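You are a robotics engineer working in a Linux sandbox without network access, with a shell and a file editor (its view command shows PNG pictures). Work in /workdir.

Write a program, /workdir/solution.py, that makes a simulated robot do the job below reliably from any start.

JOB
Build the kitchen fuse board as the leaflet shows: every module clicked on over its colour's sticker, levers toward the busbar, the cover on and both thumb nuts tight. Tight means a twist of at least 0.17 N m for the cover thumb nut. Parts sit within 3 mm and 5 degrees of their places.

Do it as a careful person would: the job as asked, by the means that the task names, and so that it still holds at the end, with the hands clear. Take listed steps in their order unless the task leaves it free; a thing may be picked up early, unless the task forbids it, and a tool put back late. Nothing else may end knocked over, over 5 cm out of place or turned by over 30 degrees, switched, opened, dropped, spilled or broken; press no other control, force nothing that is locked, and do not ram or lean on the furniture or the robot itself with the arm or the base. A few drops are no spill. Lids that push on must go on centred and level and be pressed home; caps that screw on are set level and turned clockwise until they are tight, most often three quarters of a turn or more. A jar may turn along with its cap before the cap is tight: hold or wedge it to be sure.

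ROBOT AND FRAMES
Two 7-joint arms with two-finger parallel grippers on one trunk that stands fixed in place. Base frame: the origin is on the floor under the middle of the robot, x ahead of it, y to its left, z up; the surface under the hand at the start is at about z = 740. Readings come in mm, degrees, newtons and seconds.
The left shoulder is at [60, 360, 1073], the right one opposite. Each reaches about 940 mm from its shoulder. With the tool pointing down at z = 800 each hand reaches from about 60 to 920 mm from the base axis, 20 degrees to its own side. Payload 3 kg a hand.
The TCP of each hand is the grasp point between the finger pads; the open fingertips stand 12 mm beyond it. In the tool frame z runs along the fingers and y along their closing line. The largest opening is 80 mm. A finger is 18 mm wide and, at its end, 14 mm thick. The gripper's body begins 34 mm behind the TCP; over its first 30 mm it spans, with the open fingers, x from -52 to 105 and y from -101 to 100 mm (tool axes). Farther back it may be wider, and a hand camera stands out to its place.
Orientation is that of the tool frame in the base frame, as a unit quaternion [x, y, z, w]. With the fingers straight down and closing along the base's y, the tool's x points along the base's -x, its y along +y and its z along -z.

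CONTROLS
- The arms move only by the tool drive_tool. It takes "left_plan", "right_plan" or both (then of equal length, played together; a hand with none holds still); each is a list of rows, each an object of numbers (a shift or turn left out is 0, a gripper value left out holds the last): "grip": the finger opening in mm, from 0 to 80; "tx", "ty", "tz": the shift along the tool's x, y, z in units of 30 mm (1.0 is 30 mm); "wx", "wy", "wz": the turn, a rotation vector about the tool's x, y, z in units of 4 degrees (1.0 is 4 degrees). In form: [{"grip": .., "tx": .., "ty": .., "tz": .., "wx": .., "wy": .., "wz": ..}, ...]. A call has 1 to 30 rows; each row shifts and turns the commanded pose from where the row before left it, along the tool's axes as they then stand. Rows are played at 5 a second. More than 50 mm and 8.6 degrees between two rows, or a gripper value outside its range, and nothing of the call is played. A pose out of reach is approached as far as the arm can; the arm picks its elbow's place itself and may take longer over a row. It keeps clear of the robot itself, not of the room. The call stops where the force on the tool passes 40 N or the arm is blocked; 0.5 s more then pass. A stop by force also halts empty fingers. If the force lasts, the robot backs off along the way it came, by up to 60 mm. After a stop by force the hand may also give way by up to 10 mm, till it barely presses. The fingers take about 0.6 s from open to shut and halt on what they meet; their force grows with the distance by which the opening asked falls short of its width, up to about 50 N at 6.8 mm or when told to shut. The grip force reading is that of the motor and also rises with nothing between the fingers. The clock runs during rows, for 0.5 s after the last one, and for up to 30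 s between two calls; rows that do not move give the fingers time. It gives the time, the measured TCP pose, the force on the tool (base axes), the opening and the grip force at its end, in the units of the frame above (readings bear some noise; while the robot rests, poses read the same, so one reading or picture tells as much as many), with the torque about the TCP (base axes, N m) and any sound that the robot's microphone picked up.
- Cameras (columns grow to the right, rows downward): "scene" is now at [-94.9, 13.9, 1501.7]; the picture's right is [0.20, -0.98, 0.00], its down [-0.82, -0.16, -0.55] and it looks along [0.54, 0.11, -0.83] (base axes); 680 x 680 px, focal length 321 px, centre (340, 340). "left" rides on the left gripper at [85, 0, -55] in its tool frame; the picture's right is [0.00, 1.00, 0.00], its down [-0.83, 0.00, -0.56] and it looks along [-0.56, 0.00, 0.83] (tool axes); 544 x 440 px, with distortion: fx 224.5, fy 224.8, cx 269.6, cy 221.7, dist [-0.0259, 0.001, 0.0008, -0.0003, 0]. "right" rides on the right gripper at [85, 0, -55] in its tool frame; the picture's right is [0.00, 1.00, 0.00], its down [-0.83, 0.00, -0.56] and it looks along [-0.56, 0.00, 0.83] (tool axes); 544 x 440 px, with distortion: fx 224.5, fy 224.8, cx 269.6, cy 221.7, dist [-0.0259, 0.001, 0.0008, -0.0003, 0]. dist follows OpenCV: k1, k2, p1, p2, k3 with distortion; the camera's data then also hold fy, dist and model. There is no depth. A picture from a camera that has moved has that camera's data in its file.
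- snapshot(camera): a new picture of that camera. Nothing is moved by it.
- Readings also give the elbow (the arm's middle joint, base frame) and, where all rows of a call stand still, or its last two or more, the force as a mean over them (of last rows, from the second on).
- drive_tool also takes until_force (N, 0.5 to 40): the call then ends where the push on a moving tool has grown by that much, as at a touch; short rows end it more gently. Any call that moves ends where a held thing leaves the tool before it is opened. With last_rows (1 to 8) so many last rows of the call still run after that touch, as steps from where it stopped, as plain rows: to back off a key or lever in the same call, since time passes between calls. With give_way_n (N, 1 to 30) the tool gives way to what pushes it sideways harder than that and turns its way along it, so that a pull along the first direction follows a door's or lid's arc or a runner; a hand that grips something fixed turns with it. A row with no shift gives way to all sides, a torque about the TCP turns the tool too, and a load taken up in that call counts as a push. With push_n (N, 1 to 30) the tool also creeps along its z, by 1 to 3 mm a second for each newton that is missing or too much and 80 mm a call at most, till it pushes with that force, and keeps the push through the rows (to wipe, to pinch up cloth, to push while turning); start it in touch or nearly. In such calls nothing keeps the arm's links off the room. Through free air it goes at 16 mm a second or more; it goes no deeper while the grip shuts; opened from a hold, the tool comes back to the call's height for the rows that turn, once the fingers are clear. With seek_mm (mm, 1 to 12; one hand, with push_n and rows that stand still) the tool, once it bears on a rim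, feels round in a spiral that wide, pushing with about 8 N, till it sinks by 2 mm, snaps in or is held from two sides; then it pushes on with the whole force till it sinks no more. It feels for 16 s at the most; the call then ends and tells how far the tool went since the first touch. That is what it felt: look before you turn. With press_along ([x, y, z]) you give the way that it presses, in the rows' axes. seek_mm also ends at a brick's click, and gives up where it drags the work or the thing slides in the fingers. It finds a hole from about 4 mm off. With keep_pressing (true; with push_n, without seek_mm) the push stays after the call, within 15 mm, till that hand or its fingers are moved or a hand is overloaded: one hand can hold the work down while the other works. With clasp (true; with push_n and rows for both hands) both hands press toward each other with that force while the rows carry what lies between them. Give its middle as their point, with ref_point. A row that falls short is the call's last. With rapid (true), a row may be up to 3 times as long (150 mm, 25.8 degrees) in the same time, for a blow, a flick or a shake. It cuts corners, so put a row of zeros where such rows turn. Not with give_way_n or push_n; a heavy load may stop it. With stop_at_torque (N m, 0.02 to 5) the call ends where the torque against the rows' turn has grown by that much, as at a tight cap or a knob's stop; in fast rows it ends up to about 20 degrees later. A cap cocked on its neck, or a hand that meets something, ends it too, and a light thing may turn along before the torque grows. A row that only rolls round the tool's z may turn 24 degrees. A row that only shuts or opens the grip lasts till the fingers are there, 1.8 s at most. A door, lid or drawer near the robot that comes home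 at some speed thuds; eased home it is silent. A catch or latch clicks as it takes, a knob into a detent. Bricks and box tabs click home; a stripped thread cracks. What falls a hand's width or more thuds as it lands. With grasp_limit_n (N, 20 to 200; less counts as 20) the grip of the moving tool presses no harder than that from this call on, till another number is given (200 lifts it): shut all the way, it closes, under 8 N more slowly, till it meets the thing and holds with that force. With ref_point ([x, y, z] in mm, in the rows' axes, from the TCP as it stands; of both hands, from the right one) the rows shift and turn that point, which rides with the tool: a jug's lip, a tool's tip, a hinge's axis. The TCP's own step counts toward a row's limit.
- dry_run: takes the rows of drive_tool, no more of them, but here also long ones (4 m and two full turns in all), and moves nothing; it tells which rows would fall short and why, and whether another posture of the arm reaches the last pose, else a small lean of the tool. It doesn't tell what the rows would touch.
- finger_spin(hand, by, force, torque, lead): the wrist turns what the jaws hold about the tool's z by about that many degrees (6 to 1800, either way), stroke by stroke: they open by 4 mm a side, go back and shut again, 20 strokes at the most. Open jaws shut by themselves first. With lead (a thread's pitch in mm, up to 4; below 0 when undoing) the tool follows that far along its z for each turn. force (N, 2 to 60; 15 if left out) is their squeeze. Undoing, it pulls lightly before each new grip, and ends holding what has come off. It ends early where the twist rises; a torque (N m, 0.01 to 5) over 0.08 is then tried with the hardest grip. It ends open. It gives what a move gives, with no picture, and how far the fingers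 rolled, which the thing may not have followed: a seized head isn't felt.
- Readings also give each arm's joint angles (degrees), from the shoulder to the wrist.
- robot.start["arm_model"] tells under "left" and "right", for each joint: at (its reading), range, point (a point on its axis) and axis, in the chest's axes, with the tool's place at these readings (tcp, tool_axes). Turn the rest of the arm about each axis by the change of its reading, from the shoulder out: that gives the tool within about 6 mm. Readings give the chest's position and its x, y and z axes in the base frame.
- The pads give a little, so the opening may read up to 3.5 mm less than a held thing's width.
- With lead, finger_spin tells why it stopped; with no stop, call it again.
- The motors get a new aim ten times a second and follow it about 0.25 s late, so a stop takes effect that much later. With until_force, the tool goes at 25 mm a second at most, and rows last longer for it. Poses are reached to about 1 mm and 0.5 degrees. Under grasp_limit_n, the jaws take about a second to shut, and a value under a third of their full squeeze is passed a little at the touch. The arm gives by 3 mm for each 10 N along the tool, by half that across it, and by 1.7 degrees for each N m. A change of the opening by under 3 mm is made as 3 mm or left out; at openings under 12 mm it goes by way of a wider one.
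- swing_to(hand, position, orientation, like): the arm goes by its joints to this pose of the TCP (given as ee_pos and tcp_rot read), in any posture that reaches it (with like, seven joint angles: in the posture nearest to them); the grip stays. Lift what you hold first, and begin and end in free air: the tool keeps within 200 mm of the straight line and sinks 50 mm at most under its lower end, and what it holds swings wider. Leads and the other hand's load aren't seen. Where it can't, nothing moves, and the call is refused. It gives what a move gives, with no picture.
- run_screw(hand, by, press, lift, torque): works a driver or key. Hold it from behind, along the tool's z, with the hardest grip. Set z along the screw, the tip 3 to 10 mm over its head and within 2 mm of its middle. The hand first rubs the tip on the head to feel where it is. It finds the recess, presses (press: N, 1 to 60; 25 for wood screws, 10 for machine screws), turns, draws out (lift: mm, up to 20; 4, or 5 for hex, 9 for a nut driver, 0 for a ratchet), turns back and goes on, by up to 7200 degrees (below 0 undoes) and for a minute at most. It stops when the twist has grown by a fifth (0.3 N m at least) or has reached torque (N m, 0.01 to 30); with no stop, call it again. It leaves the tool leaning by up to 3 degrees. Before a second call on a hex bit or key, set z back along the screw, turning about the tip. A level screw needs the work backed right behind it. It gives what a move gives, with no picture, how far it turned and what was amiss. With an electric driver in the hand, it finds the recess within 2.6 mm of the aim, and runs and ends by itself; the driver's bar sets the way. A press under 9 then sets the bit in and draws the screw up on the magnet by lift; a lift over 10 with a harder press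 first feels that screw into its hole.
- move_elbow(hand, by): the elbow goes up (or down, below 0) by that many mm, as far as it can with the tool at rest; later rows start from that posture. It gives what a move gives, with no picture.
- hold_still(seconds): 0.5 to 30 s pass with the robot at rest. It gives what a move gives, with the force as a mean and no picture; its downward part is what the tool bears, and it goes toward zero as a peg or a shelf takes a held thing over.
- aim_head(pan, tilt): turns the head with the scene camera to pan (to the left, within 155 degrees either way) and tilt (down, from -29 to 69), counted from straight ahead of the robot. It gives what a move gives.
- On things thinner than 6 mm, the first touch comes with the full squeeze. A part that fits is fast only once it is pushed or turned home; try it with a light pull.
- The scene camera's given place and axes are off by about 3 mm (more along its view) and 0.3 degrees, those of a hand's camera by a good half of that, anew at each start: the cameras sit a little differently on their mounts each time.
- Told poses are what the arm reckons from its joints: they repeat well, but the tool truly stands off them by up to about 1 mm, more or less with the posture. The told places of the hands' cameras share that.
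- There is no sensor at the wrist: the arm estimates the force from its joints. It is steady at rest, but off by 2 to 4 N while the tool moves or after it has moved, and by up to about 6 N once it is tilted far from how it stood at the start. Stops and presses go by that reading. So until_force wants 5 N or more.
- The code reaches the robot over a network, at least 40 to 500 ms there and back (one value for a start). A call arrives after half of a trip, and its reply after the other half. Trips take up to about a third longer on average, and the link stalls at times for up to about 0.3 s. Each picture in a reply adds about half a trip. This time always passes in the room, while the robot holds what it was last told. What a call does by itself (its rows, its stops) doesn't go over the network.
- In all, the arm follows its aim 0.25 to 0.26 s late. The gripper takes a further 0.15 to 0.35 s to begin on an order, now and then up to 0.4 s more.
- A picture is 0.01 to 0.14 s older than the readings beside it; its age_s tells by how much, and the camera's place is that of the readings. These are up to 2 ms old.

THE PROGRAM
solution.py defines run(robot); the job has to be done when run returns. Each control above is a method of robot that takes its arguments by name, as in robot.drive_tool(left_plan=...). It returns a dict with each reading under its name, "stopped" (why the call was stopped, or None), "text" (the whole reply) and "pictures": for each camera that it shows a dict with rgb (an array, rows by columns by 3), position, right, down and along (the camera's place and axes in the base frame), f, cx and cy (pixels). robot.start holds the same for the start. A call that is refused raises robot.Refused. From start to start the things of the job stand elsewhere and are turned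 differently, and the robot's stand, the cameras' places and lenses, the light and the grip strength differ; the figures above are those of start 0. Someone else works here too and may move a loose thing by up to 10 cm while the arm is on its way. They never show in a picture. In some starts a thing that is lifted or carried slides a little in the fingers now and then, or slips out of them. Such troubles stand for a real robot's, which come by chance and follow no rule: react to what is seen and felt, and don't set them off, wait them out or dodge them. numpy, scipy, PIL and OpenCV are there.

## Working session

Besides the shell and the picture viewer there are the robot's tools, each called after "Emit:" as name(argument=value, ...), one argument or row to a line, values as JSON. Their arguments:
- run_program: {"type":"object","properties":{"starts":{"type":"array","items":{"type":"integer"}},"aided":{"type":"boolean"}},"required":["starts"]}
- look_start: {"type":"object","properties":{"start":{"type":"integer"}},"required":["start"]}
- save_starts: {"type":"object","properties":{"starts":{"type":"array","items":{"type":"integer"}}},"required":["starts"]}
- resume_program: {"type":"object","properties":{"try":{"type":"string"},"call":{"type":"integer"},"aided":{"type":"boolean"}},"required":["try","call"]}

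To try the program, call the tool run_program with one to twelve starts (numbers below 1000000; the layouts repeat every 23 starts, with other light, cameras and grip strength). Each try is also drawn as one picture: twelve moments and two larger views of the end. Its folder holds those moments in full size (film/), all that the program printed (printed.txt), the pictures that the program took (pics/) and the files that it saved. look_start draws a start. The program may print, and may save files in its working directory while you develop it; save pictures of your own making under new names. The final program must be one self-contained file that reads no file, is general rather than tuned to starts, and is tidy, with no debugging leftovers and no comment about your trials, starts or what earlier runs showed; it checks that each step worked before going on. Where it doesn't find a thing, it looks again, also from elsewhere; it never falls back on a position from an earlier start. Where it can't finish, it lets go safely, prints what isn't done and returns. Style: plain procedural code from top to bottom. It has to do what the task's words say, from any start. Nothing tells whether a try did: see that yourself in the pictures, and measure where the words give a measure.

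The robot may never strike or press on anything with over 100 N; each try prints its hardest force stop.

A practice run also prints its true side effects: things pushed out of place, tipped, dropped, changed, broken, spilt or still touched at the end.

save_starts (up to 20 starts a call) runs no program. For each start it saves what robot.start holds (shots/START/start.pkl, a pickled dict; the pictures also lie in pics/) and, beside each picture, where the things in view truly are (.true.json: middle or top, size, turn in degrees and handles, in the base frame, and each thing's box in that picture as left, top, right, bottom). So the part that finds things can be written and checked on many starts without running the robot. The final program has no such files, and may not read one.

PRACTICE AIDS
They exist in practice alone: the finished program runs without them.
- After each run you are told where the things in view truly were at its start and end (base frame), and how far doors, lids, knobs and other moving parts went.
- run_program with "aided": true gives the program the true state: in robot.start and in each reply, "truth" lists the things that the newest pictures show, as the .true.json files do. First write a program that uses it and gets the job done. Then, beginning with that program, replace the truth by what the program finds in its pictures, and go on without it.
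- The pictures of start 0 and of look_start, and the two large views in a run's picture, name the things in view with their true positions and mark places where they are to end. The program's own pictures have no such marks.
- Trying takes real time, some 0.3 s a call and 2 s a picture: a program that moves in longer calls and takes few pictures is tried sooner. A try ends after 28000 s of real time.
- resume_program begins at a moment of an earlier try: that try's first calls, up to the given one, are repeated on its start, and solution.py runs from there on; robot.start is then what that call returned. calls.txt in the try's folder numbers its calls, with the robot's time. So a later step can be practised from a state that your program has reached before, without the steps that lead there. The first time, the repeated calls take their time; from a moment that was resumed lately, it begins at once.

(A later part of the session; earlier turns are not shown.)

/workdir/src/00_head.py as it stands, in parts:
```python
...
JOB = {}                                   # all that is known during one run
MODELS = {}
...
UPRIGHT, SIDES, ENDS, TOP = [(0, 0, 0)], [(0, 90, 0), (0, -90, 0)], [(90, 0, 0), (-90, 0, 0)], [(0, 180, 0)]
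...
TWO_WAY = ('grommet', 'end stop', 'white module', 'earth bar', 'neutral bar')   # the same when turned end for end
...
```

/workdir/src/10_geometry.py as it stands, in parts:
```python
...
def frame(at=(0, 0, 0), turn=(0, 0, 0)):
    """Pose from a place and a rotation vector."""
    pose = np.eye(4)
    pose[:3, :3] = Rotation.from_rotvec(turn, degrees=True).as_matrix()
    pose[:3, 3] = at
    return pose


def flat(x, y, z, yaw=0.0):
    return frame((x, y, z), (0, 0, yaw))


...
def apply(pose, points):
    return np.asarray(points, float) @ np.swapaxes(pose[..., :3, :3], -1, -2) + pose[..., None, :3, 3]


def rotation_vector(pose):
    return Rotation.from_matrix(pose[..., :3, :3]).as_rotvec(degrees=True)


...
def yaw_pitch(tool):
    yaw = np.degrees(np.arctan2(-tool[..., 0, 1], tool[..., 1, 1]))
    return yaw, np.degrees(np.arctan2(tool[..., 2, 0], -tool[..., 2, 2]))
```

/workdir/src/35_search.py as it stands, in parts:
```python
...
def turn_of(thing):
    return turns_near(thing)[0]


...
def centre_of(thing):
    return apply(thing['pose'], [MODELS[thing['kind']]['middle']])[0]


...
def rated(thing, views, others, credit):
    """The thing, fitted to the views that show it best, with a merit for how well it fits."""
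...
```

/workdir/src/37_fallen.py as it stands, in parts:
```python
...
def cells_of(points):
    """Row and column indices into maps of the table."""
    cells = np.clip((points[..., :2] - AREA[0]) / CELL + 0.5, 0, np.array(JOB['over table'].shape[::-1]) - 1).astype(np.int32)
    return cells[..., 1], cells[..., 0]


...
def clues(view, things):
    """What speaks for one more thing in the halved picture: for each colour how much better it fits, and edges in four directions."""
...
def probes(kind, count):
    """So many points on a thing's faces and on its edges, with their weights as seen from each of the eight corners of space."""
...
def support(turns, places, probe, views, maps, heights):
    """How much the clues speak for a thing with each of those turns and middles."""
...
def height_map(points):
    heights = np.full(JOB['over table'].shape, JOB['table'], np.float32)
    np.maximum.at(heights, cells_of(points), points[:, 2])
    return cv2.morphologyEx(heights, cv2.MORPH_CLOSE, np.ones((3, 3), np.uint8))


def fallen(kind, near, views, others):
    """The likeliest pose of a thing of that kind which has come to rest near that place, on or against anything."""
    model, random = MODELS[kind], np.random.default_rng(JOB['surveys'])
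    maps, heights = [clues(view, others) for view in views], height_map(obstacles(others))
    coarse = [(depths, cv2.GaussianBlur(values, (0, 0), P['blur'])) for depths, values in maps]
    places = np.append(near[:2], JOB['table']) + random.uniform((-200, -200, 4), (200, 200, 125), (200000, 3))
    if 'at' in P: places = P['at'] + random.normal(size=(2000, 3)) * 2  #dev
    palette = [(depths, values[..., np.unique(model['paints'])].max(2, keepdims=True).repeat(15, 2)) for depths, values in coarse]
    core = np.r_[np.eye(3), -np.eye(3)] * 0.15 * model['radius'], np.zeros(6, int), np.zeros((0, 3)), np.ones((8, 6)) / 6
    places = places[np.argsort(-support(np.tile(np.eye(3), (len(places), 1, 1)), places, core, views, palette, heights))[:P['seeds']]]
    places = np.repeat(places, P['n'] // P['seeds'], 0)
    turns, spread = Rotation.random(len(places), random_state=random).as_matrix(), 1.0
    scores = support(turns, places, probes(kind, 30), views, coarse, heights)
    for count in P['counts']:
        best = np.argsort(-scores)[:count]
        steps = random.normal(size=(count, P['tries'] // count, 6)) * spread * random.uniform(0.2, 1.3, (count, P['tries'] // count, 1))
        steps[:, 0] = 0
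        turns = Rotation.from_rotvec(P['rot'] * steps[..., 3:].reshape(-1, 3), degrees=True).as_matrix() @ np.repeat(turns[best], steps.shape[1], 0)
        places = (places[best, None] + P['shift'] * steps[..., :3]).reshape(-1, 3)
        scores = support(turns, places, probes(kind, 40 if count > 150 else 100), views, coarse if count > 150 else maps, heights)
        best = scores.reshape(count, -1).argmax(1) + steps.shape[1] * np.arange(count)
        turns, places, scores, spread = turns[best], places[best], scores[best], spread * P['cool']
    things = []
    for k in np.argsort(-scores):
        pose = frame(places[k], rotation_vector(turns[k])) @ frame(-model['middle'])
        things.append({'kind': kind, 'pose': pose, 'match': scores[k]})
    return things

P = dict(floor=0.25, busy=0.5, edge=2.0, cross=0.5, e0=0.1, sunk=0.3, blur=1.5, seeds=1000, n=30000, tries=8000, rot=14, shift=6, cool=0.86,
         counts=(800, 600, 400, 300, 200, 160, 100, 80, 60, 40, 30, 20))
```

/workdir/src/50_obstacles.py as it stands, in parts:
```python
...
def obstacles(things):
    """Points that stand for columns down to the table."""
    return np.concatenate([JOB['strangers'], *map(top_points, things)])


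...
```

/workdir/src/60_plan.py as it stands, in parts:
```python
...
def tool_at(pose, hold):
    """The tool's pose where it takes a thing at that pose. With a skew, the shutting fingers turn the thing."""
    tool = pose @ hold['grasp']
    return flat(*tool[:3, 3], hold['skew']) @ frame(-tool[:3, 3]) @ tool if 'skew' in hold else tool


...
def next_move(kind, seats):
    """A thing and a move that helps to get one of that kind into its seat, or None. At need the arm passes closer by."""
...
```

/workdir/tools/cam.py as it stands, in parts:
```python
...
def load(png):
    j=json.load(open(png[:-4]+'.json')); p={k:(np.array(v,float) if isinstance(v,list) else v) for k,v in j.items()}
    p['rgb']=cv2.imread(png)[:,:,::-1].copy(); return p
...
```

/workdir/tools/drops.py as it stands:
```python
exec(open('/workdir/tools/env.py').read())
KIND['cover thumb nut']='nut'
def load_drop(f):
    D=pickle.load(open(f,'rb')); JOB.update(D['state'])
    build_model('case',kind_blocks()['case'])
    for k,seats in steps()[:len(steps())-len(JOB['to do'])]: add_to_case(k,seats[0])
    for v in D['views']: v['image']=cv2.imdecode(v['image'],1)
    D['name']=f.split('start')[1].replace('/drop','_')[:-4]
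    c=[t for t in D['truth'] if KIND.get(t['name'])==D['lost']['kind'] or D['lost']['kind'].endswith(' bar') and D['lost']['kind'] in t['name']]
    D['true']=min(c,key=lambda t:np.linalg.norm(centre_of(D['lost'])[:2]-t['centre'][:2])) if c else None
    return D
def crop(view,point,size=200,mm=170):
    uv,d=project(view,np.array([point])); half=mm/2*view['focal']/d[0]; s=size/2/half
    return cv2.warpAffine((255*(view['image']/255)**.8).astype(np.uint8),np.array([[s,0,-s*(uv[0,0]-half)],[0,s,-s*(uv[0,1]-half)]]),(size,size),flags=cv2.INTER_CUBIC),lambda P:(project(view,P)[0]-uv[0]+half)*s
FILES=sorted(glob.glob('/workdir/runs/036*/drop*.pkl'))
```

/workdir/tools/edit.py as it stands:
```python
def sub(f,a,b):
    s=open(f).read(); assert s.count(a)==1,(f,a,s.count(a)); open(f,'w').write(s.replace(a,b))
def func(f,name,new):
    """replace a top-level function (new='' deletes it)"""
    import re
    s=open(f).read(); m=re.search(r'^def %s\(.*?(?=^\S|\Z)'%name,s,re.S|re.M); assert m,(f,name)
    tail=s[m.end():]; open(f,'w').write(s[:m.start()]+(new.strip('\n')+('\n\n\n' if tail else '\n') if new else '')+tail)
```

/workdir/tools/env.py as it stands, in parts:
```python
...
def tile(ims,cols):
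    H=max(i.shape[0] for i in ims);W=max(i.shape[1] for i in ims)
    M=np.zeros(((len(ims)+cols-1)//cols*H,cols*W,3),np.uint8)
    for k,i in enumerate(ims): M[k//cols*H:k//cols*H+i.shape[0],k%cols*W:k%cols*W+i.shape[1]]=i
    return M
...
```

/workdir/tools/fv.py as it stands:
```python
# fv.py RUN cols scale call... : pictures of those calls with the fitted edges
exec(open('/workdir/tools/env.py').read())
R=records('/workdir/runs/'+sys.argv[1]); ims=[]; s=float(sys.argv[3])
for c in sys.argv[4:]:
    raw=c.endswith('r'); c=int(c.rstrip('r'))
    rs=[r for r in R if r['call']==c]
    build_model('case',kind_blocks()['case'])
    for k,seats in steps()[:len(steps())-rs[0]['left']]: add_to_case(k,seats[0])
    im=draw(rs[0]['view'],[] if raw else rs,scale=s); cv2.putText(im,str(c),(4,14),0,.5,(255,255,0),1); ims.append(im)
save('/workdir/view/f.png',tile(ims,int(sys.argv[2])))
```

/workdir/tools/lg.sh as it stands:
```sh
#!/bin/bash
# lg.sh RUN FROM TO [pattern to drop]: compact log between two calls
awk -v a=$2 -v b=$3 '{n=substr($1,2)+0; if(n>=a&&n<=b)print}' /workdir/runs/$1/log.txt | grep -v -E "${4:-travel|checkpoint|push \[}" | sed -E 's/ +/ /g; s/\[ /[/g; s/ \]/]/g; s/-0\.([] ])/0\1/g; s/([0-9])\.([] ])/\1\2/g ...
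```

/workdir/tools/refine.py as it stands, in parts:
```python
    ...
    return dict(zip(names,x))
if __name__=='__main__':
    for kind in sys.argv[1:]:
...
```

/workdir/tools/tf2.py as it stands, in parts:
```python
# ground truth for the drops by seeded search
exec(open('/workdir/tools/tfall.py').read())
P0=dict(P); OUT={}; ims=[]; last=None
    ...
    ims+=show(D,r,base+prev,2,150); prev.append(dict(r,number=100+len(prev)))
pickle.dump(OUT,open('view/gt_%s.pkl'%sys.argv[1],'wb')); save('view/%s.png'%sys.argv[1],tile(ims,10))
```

View /workdir/view/a.png

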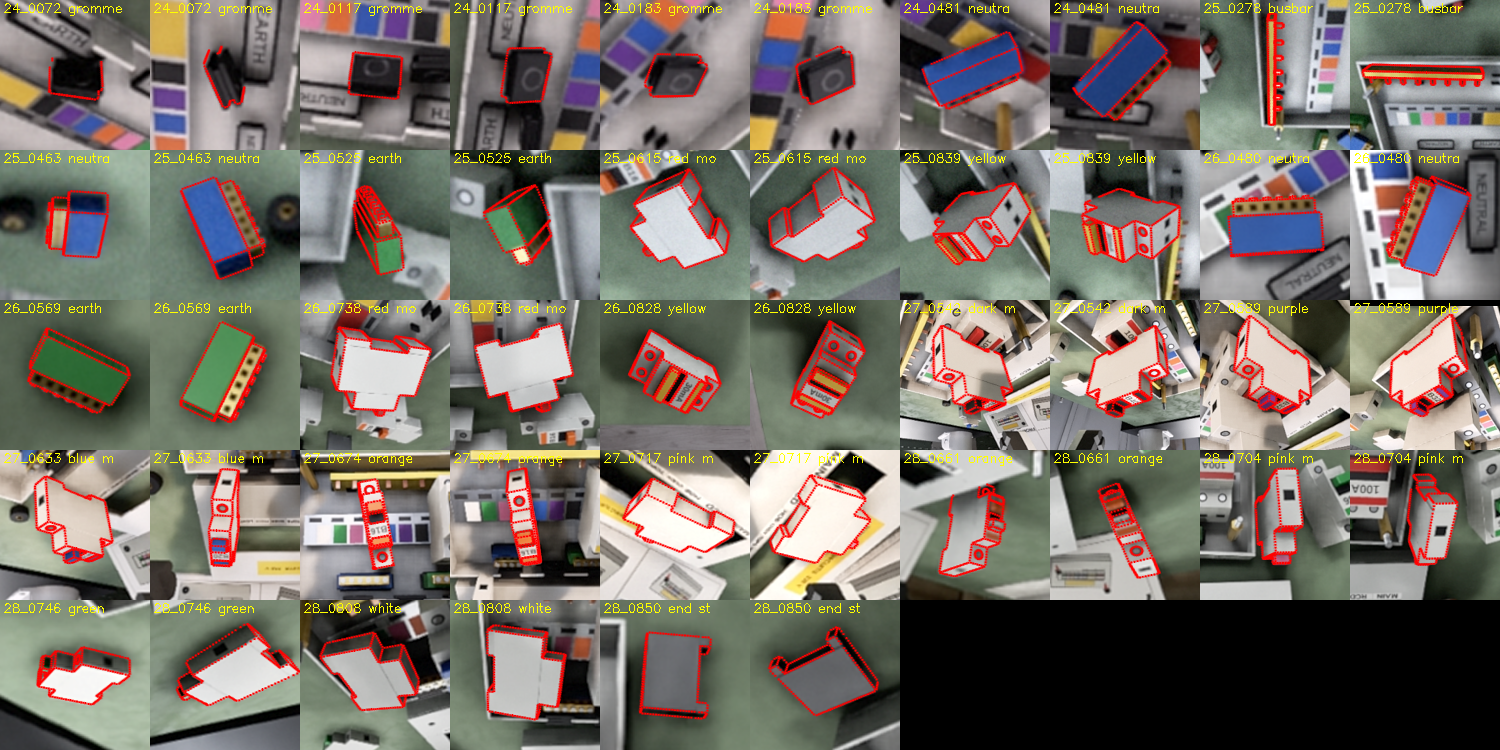

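View /workdir/view/b.png

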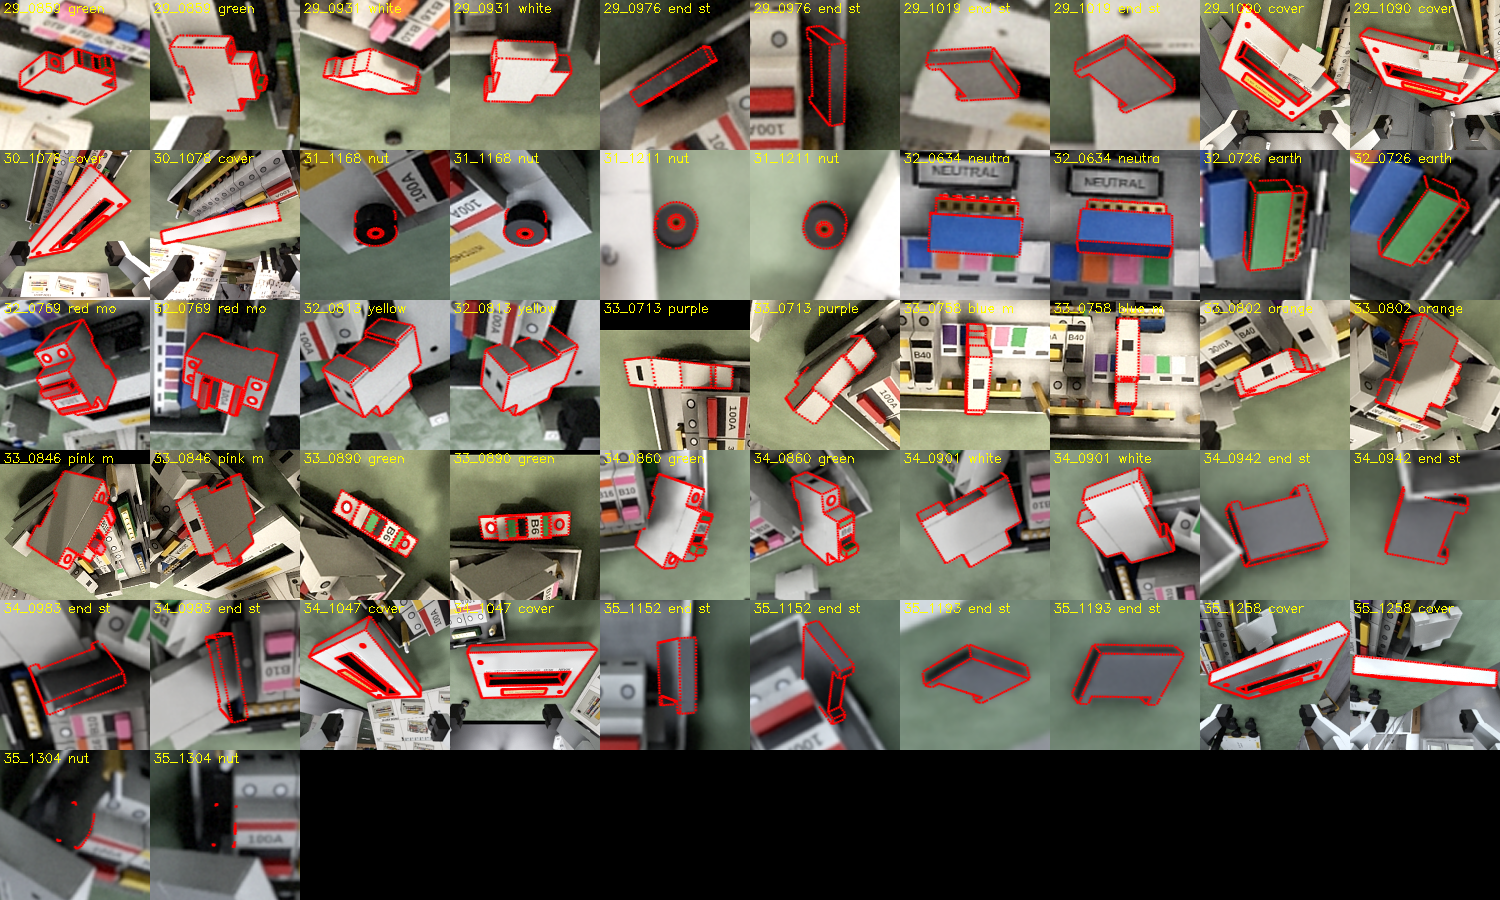

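```bash
cd /workdir && export OMP_NUM_THREADS=1; python - <<'E'
exec(open('/workdir/tools/edit.py').read())
f='/workdir/src/37_fallen.py'
s=open(f).read(); s=s[:s.index('def fallen(')]
s+='''def fallen(kind, near, views, others):
    """Likely poses of a thing of that kind which has come to rest near that place, on or against anything; the best first."""
    model, random = MODELS[kind], np.random.default_rng(JOB['surveys'])
    fine, heights = [clues(view, others) for view in views], height_map(obstacles(others))
    coarse = [(depths, cv2.GaussianBlur(values, (0, 0), P['blur']) + P['bonus'] * (depths > 0)[..., None] * (values != 0).all(2, keepdims=True)) for depths, values in fine]
    places = np.append(near[:2], 0) + random.uniform((-220, -220, 4), (220, 220, P['high']), (P['m'], 3))
    places[:, 2] += heights[cells_of(places)]
    ball = np.r_[np.eye(3), -np.eye(3)] * P['ball'], np.full(6, np.bincount(model['paints']).argmax()), np.zeros((0, 3)), np.ones((8, 6)) / 6
    scores = support(np.tile(np.eye(3), (len(places), 1, 1)), places, ball, views, coarse, heights)
    scores += random.gumbel(0, P['temp'], len(scores))
    places = random.choice(places[np.argsort(-scores)[:P['seeds']]], P['n'])
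    rests = Rotation.from_rotvec(random.choice(UPRIGHT if kind == 'cover' else UPRIGHT + SIDES + ENDS + TOP, P['n']), degrees=True)
    tilts = Rotation.from_rotvec(random.normal(size=(P['n'], 3)) * random.uniform(0, P['tilt'], (P['n'], 1)), degrees=True)
    turns = (Rotation.from_euler('z', random.uniform(0, 2 * np.pi, (P['n'], 1))) * tilts * rests).as_matrix()
    places -= (turns @ (random.choice(model['faces'], P['n']) - model['middle'])[..., None])[..., 0] * (0.9 if kind == 'cover' else P['anchor'])
    scores, spread = support(turns, places, probes(kind, 30), views, coarse, heights), 1.0
    flips = Rotation.create_group('O').as_matrix()
    for count in P['counts']:
        best, tries = np.argsort(-scores)[:count], P['tries'] // count
        steps = random.normal(size=(count, tries, 6)) * spread * random.uniform(0.2, 1.3, (count, tries, 1))
        steps[:, 0] = 0
        turns = np.repeat(turns[best, None], tries, 1)
        turns[:, tries * 3 // 4:] = turns[:, tries * 3 // 4:] @ random.choice(flips, (count, tries - tries * 3 // 4)) if count <= P['flip'] else turns[:, tries * 3 // 4:]
        turns = Rotation.from_rotvec(P['rot'] * (50 / model['radius']) ** 0.5 * steps[..., 3:].reshape(-1, 3), degrees=True).as_matrix() @ turns.reshape(-1, 3, 3)
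        places = (places[best, None] + P['shift'] * (model['radius'] / 50) ** 0.5 * steps[..., :3]).reshape(-1, 3)
        scores = support(turns, places, probes(kind, 40 if count > 150 else 100), views, coarse if count > P['fine'] else fine, heights)
        best = scores.reshape(count, -1).argmax(1) + tries * np.arange(count)
        turns, places, scores, spread = turns[best], places[best], scores[best], spread * P['cool']
    return [{'kind': kind, 'pose': frame(places[k], rotation_vector(turns[k])) @ frame(-model['middle']), 'match': scores[k]} for k in np.argsort(-scores)]

P = dict(floor=0.25, busy=0.5, edge=2.0, cross=0.5, e0=0.1, sunk=0.3, blur=1.5, seeds=1500, n=40000, tries=8000, rot=14, shift=6, cool=0.87, bonus=0.1, high=50, m=150000, ball=4,
         temp=0.05, tilt=40, anchor=0.4, flip=150, fine=150, counts=(800, 600, 400, 300, 200, 160, 100, 80, 60, 40, 30, 20))
'''
open(f,'w').write(s)
E
cat > tools/tf3.py <<'E'
# tf3.py PART "dict(...)" [names]: benchmark
exec(open('/workdir/tools/tfall.py').read())
GT={}
for p in 'ab': GT.update(pickle.load(open('view/gt_%s.pkl'%p,'rb')))
for n in ('34_0983','35_1304'): GT.pop(n)
def setup(f):
    D=load_drop(f); g=GT.get(D['name'])
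    if g: JOB['case']['pose']=g['case']; JOB['things']=JOB['things']+g['prev']; D['thing']=g['thing']
    return D if g else None
def miss(a,b):
    m=MODELS[a['kind']]; A=apply(a['pose'],m['edges'][::5]); out=[]
    for s in ([0,180] if a['kind'] in TWO_WAY else range(0,360,30) if a['kind']=='nut' else [0]):
        out.append(np.linalg.norm(A-apply(b['pose']@flat(0,0,0,s),m['edges'][::5]),axis=1).mean())
    return min(out)
if __name__=='__main__' and sys.argv[0].endswith('tf3.py'):
  P.update(eval(sys.argv[2])); ok=n=0; t0=time.time(); bad=[]
  for i,f in enumerate([f for f in FILES if not sys.argv[3:] or any(a in f.replace('/drop','_') for a in sys.argv[3:])]):
    if sys.argv[1]!='x' and i%2!=int(sys.argv[1]): continue
    D=setup(f)
    if not D: continue
    JOB['surveys']=P.get('seed',1)
    R=fallen(D['lost']['kind'],centre_of(D['lost']),D['views'],JOB['things']); r=rated(dict(R[0],match=1),D['views'],JOB['things'],1)
    e=miss(r,D['thing']); n+=1; ok+=e<4
    if e>=4: bad.append('%s %s %.2f/%.2f d%.0f e%.0f'%(D['name'],r['kind'][:5],R[0]['match'],D['thing']['score'],np.linalg.norm(centre_of(r)-centre_of(D['thing'])),e))
  print(sys.argv[2],ok,'of',n,'%.0fs each;'%((time.time()-t0)/n),'; '.join(bad))
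E
(python tools/tf3.py 0 "{}" & python tools/tf3.py 1 "{}"; wait)
```

```text
{} 20 of 23 8s each; 29_0976 end s 0.17/0.13 d63 e63; 33_0713 purpl 0.13/0.26 d20 e54; 35_1152 end s 0.18/0.20 d169 e170
{} 23 of 24 8s each; 28_0661 orang 0.20/0.15 d0 e50
```

```bash
cd /workdir && export OMP_NUM_THREADS=1; cat > tools/tf4.py <<'E'
# tf4.py PART [names]: plans for the fallen things
exec(open('/workdir/tools/tf3.py').read())
for i,f in enumerate([f for f in FILES if not sys.argv[2:] or any(a in f.replace('/drop','_') for a in sys.argv[2:])]):
    if sys.argv[1]!='x' and i%2!=int(sys.argv[1]): continue
    D=setup(f)
    if not D: continue
    th=dict(D['thing'],number=99); kind=th['kind']; JOB['failed']=[]
    JOB['things']=[t for t in JOB['things'] if t['kind']!=kind and (t['number']<100 or os.environ.get('PILE'))]+[th]; t0=time.time()
    c=next_move(kind,dict(steps())[kind]); loc=apply(np.linalg.inv(JOB['case']['pose']),[centre_of(th)])[0]
    o=c and c[1]
    print(D['name'],kind[:7],loc.round().astype(int),th['pose'][2,:3].round(1),'%.0fs'%(time.time()-t0),'NO PLAN' if not c else ('CLEAR ' if c[0]['kind']!=kind else '')+'%s s%d p%d>%s'%(o['hand'][0],o['site'],yaw_pitch(tool_at(c[0]['pose'],o))[1],'SEAT' if 'seat' in o else turn_of(dict(th,pose=o['goal']))),flush=True)
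E
(timeout 570 python tools/tf4.py 0 > view/a.txt 2>&1 & timeout 570 python tools/tf4.py 1 > view/b.txt 2>&1; wait); sort view/a.txt view/b.txt | tr -s ' '
```

```text
24_0072 grommet [-20 40 12] [-0. -0. 1.] 5s l s0 p-7>SEAT
24_0117 grommet [ 8 43 14] [-0.9 0. -0.3] 4s l s1 p19>(0, 90, 0)
24_0183 grommet [ 9 -25 15] [-1. -0.3 -0. ] 4s NO PLAN
24_0481 neutral [-49 17 27] [-0.9 -0.3 -0. ] 5s l s2 p-26>(0, 90, 0)
25_0278 busbar [ 50 -60 17] [ 0. -0. 1.] 39s NO PLAN
25_0463 neutral [ 165 -219 7] [-1. 0. 0.] 1s l s0 p-34>(0, 0, 0)
25_0525 earth b [-102 -96 26] [0. 1. 0.] 12s l s1 p0>(90, 0, 0)
25_0615 red mod [ -63 -171 17] [ 1. -0. 0.] 3s l s0 p-29>(0, 0, 0)
25_0839 yellow [ -22 -103 51] [-0. 0.5 0.9] 4s l s1 p29>(0, 0, 0)
26_0480 neutral [51 23 18] [-1. 0.1 0.2] 3s l s0 p-2>(0, 90, 0)
26_0569 earth b [ 57 -221 7] [-1. 0. -0.] 3s l s0 p-35>(0, 0, 0)
26_0738 red mod [-106 -35 42] [0.9 0.1 0.5] 1s l s0 p0>(0, 0, 0)
26_0828 yellow [ -94 -246 37] [-0. -0. 1.] 0s l s0 p0>SEAT
27_0542 dark mo [-74 -2 110] [ 0. -0.1 1. ] 3s r s0 p0>(0, 0, 0)
27_0589 purple [-109 4 65] [-0.2 -0. 1. ] 3s r s0 p14>(0, 0, 0)
27_0633 blue mo [ 84 117 66] [ 0. -0. 1.] 1s l s0 p7>(0, 0, 0)
27_0674 orange [34 7 46] [-0. -0.1 1. ] 3s l s1 p7>(0, 0, 0)
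27_0717 pink mo [-37 186 37] [-1. 0. 0.] 3s l s0 p0>(0, 90, 0)
28_0661 orange [-207 195 40] [ 0. -1. -0.] 1s l s1 p-30>(0, 0, 0)
28_0704 pink mo [-142 51 40] [-0. -1. 0.] 1s l s1 p49>(0, 0, 0)
28_0746 green m [214 184 9] [-1. 0. 0.] 1s l s0 p0>(0, 90, 0)
28_0808 white m [87 26 29] [1. 0.1 0.2] 3s l s0 p-3>(0, -90, 0)
28_0850 end sto [-157 -61 5] [ 1. -0. 0.] 3s l s0 p0>(0, -90, 0)
29_0859 green m [-34 113 38] [-1. -0. -0.] 2s l s0 p0>(0, 90, 0)
29_0931 white m [151 45 27] [ 0.9 -0.4 -0. ] 4s l s2 p26>(0, -90, 0)
29_0976 end sto [-114 0 24] [ 0.3 -0. 1. ] 5s l s0 p-17>(0, 0, 0)
29_1019 end sto [121 176 33] [1. 0. 0.] 3s l s0 p49>(0, 0, 0)
29_1090 cover [ 39 -186 41] [-0.2 -0. 1. ] 2s l s0 p-12>(0, 0, 0)
30_1078 cover [71 49 54] [-0. -0.5 0.9] 2s r s2 p-30>(0, 0, 0)
31_1168 nut [-99 41 68] [0. 0. 1.] 6s l s0 p0>(0, 0, 0)
31_1211 nut [141 -24 11] [ 0. -0. 1.] 15s l s0 p26>(0, 0, 0)
32_0634 neutral [52 30 14] [-0.9 -0. -0.4] 5s l s0 p22>(0, 90, 0)
32_0726 earth b [57 56 17] [-1. -0.1 -0.3] 11s l s0 p0>(0, 90, 0)
32_0769 red mod [-3 55 55] [0. 0.5 0.9] 3s l s1 p26>(0, 0, 0)
32_0813 yellow [89 95 43] [-0.9 -0.5 -0. ] 3s r s2 p9>(0, 90, 0)
33_0713 purple [-112 -46 40] [ 0. 0.7 -0.7] 4s l s1 p44>(90, 0, 0)
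33_0758 blue mo [ 27 -19 52] [ 0. -1. -0.] 2s l s1 p-30>(0, 0, 0)
33_0802 orange [-30 -48 57] [0.7 0.7 0. ] 3s l s2 p2>(90, 0, 0)
33_0846 pink mo [-104 16 82] [-0.4 -0.7 0.6] 14s NO PLAN
33_0890 green m [-145 22 37] [0. 0. 1.] 1s r s0 p0>SEAT
34_0860 green m [ 90 -38 57] [-0.5 -0.3 0.8] 6s NO PLAN
34_0901 white m [109 42 34] [ 0.9 0.4 -0.1] 3s r s2 p2>(0, -90, 0)
34_0942 end sto [-121 -120 5] [ 1. -0. 0.] 2s NO PLAN
34_1047 cover [-165 176 30] [ 0. -0.2 1. ] 1s r s2 p-10>(0, 0, 0)
35_1152 end sto [-118 -34 32] [-0.2 -1. -0.2] 6s NO PLAN
35_1193 end sto [-102 -216 4] [1. 0. 0.] 3s l s0 p0>(0, -90, 0)
35_1258 cover [-112 -141 53] [-0. -0.5 0.9] 1s l s2 p-15>(0, 0, 0)
```

```bash
cd /workdir && export OMP_NUM_THREADS=1; ls runs/036_start32/i0{27,28,29,30}*; W=150 tools/lg.sh 036_start32 267 314 'travel|checkpoint' | grep 'fit load'; python tools/fv.py 036_start32 3 0.95 273 275 293 303 305 305r; sed -n '284,314p' runs/036_start32/trace.txt | grep -E '^(29[0-9]|3[01][0-9]) ' | tr -s ' ' | cut -c1-110
```

```text
runs/036_start32/i0273.png
runs/036_start32/i0275.png
runs/036_start32/i0292.png
runs/036_start32/i0303.png
runs/036_start32/i0305.png
[292] fit load busbar shift [1.8 0.1 11.4] turn [0 0.2 0] sharp 0.23 n 106 [0.07, 0.12, 0.23, 0.11]ls: cannot access 'runs/036_start32/i028*': No such file or directory
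Traceback (most recent call last):
  File "/workdir/tools/fv.py", line 8, in <module>
    for k,seats in steps()[:len(steps())-rs[0]['left']]: add_to_case(k,seats[0])
                                         ~~^^^
IndexError: list index out of range
```

View /workdir/view/f.png

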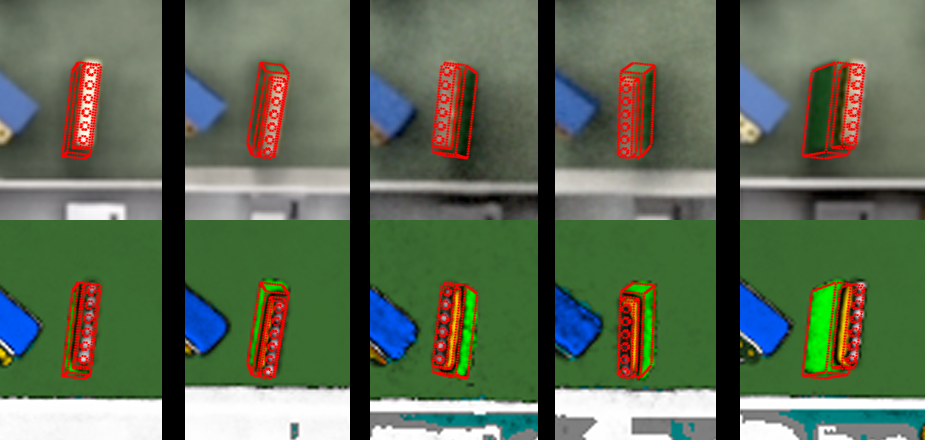

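```bash
cd /workdir && export OMP_NUM_THREADS=1; python tools/fv.py 036_start32 3 0.95 273 275 292 303 305 305r; grep -E '^(28[0-9]|29[0-9]|3[01][0-9]) ' runs/036_start32/trace.txt | tr -s ' ' | cut -c1-100 | head -30
```

```text
280 drive l [ 170.4 -170. 18.1] [-79.5 -29.8] F [ 2.9 -0.1 0.6] T [-1. 27. 8.] op 41.0 
281 drive l [ 171.4 -169. 16.6] [-79.5 -29.8] F [ 1.7 -0. 1. ] T [-5. 12. 5.] op 41.0 
282 drive l [ 170.2 -169. 17.9] [-80.1 -30.3] F [ 1.2 0.3 -0.1] T [-2. 9. 1.] op 41.0 
283 drive l [ 170.3 -169. 16.7] [-79.5 -29.8] F [ 0.4 -0.9 -1. ] T [14. 5. -2.] op 41.0 
284 drive l [ 170.3 -169. 16.8] [-79. -29.7] F [-0.1 -0.7 -0.4] T [ 7. -1. -1.] op 26.0 
285 drive l [ 170.4 -169.9 77. ] [-79.1 -29.8] F [ 0.3 -0.7 -2.1] T [10. -3. -4.] op 26.0 
286 swing l [ 170.4 -169.9 77. ] [-79.1 -29.8] F [ 0.3 -0.7 -2.1] T [10. -3. -4.] op 26.0 STOP 
287 drive l [187.8 -77.2 93.8] [-71.9 -17.9] F [-1. -1.6 0.1] T [ 2. -16. -1.] op 25.9 
288 drive l [ 217.8 -144.1 112.9] [-31.3 50. ] F [-3.4 -0.4 -1.2] T [-10. -27. 6.] op 25.9 
289 drive l [ 207. -183.7 130.8] [-30.2 59.6] F [-2.6 0.1 -3.8] T [-25. -49. -1.] op 25.4 
290 drive l [ 206.9 -183.5 128.7] [-30.2 60.1] F [-2.2 0.3 -2.3] T [-18. -42. 9.] op 25.4 
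291 drive l [ 207.8 -183.6 99.5] [-29.8 60. ] F [-2.1 -1.4 -3.1] T [ -4. -37. 15.] op 25.4 
293 drive l [ 197.7 -178.8 85.7] [-30.2 60. ] F [-2.2 -0.9 -2.1] T [ -9. -31. 7.] op 25.4 
294 drive l [ 197.6 -178.4 76.1] [-29.6 59.6] F [-3. -0.1 -0.7] T [ -6. -26. 5.] op 25.4 
295 drive l [ 197.8 -178.7 72.6] [-30.2 59.7] F [-0.9 -0.2 1.7] T [ -6. -23. 2.] op 25.4 
296 drive l [ 197.5 -178.5 72.6] [-30.2 59.9] F [-2.4 -1.3 -1.9] T [ 3. -39. 11.] op 25.4 STOP 
297 drive l [ 197.5 -178.5 72.6] [-30.1 60.1] F [-3. -1.9 -2.2] T [ 3. -38. 14.] op 41.4 
298 drive l [ 197.5 -179.5 112.7] [-30.2 59.8] F [-2.4 -0.7 -1.9] T [-20. -34. 15.] op 41.4 
299 drive l [ 197.5 -179.6 112.3] [-30.2 60. ] F [-2.3 -1.1 -2.1] T [-20. -37. 21.] op 30.4 
300 drive l [ 198.3 -179.9 202.7] [-30.2 59.7] F [-3.3 -1.2 -1.1] T [ -3. -39. 20.] op 30.4 
301 swing l [ 209.8 -198. 197.8] [60.2 55.2] F [-2. -1.1 -1.2] T [ 11. -24. -20.] op 30.4 
302 drive l [ 210.8 -197.5 166.5] [59.3 54.8] F [-0.4 -2.4 -0.1] T [ 4. -8. 2.] op 30.4 
304 drive l [ 202.9 -197.5 106.1] [66.3 55.3] F [-0. -1.7 1.6] T [-14. -1. -2.] op 30.4 
306 drive l [ 205.8 -197.9 99. ] [67.3 54.7] F [-1. -1.7 0.2] T [ 2. -22. 1.] op 30.4 
307 drive l [ 204.6 -197.3 86. ] [67.7 54.8] F [-0.1 -1.9 0.6] T [ 1. -10. 4.] op 30.4 
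308 drive l [ 204.5 -198.3 80.7] [67.7 55.3] F [-0.3 -2.7 0.9] T [ 4. -5. -6.] op 30.4 
309 drive l [ 205.4 -196.9 76.9] [67.7 54.8] F [-1.6 -1.1 0.1] T [ -0. -19. -22.] op 30.4 
310 drive l [ 204.5 -198.5 76.9] [67.7 54.8] F [ 0.2 -1.5 0.1] T [ 1. -4. -11.] op 30.4 
311 drive l [ 204.6 -198. 77.6] [67.3 55.1] F [-0.5 -1.4 0.2] T [ 3. -8. -15.] op 30.4 
312 drive l [ 204.7 -198. 77.4] [67.3 55.1] F [-0.6 -1.4 0.2] T [ 3. -7. -15.] op 6.4 
```

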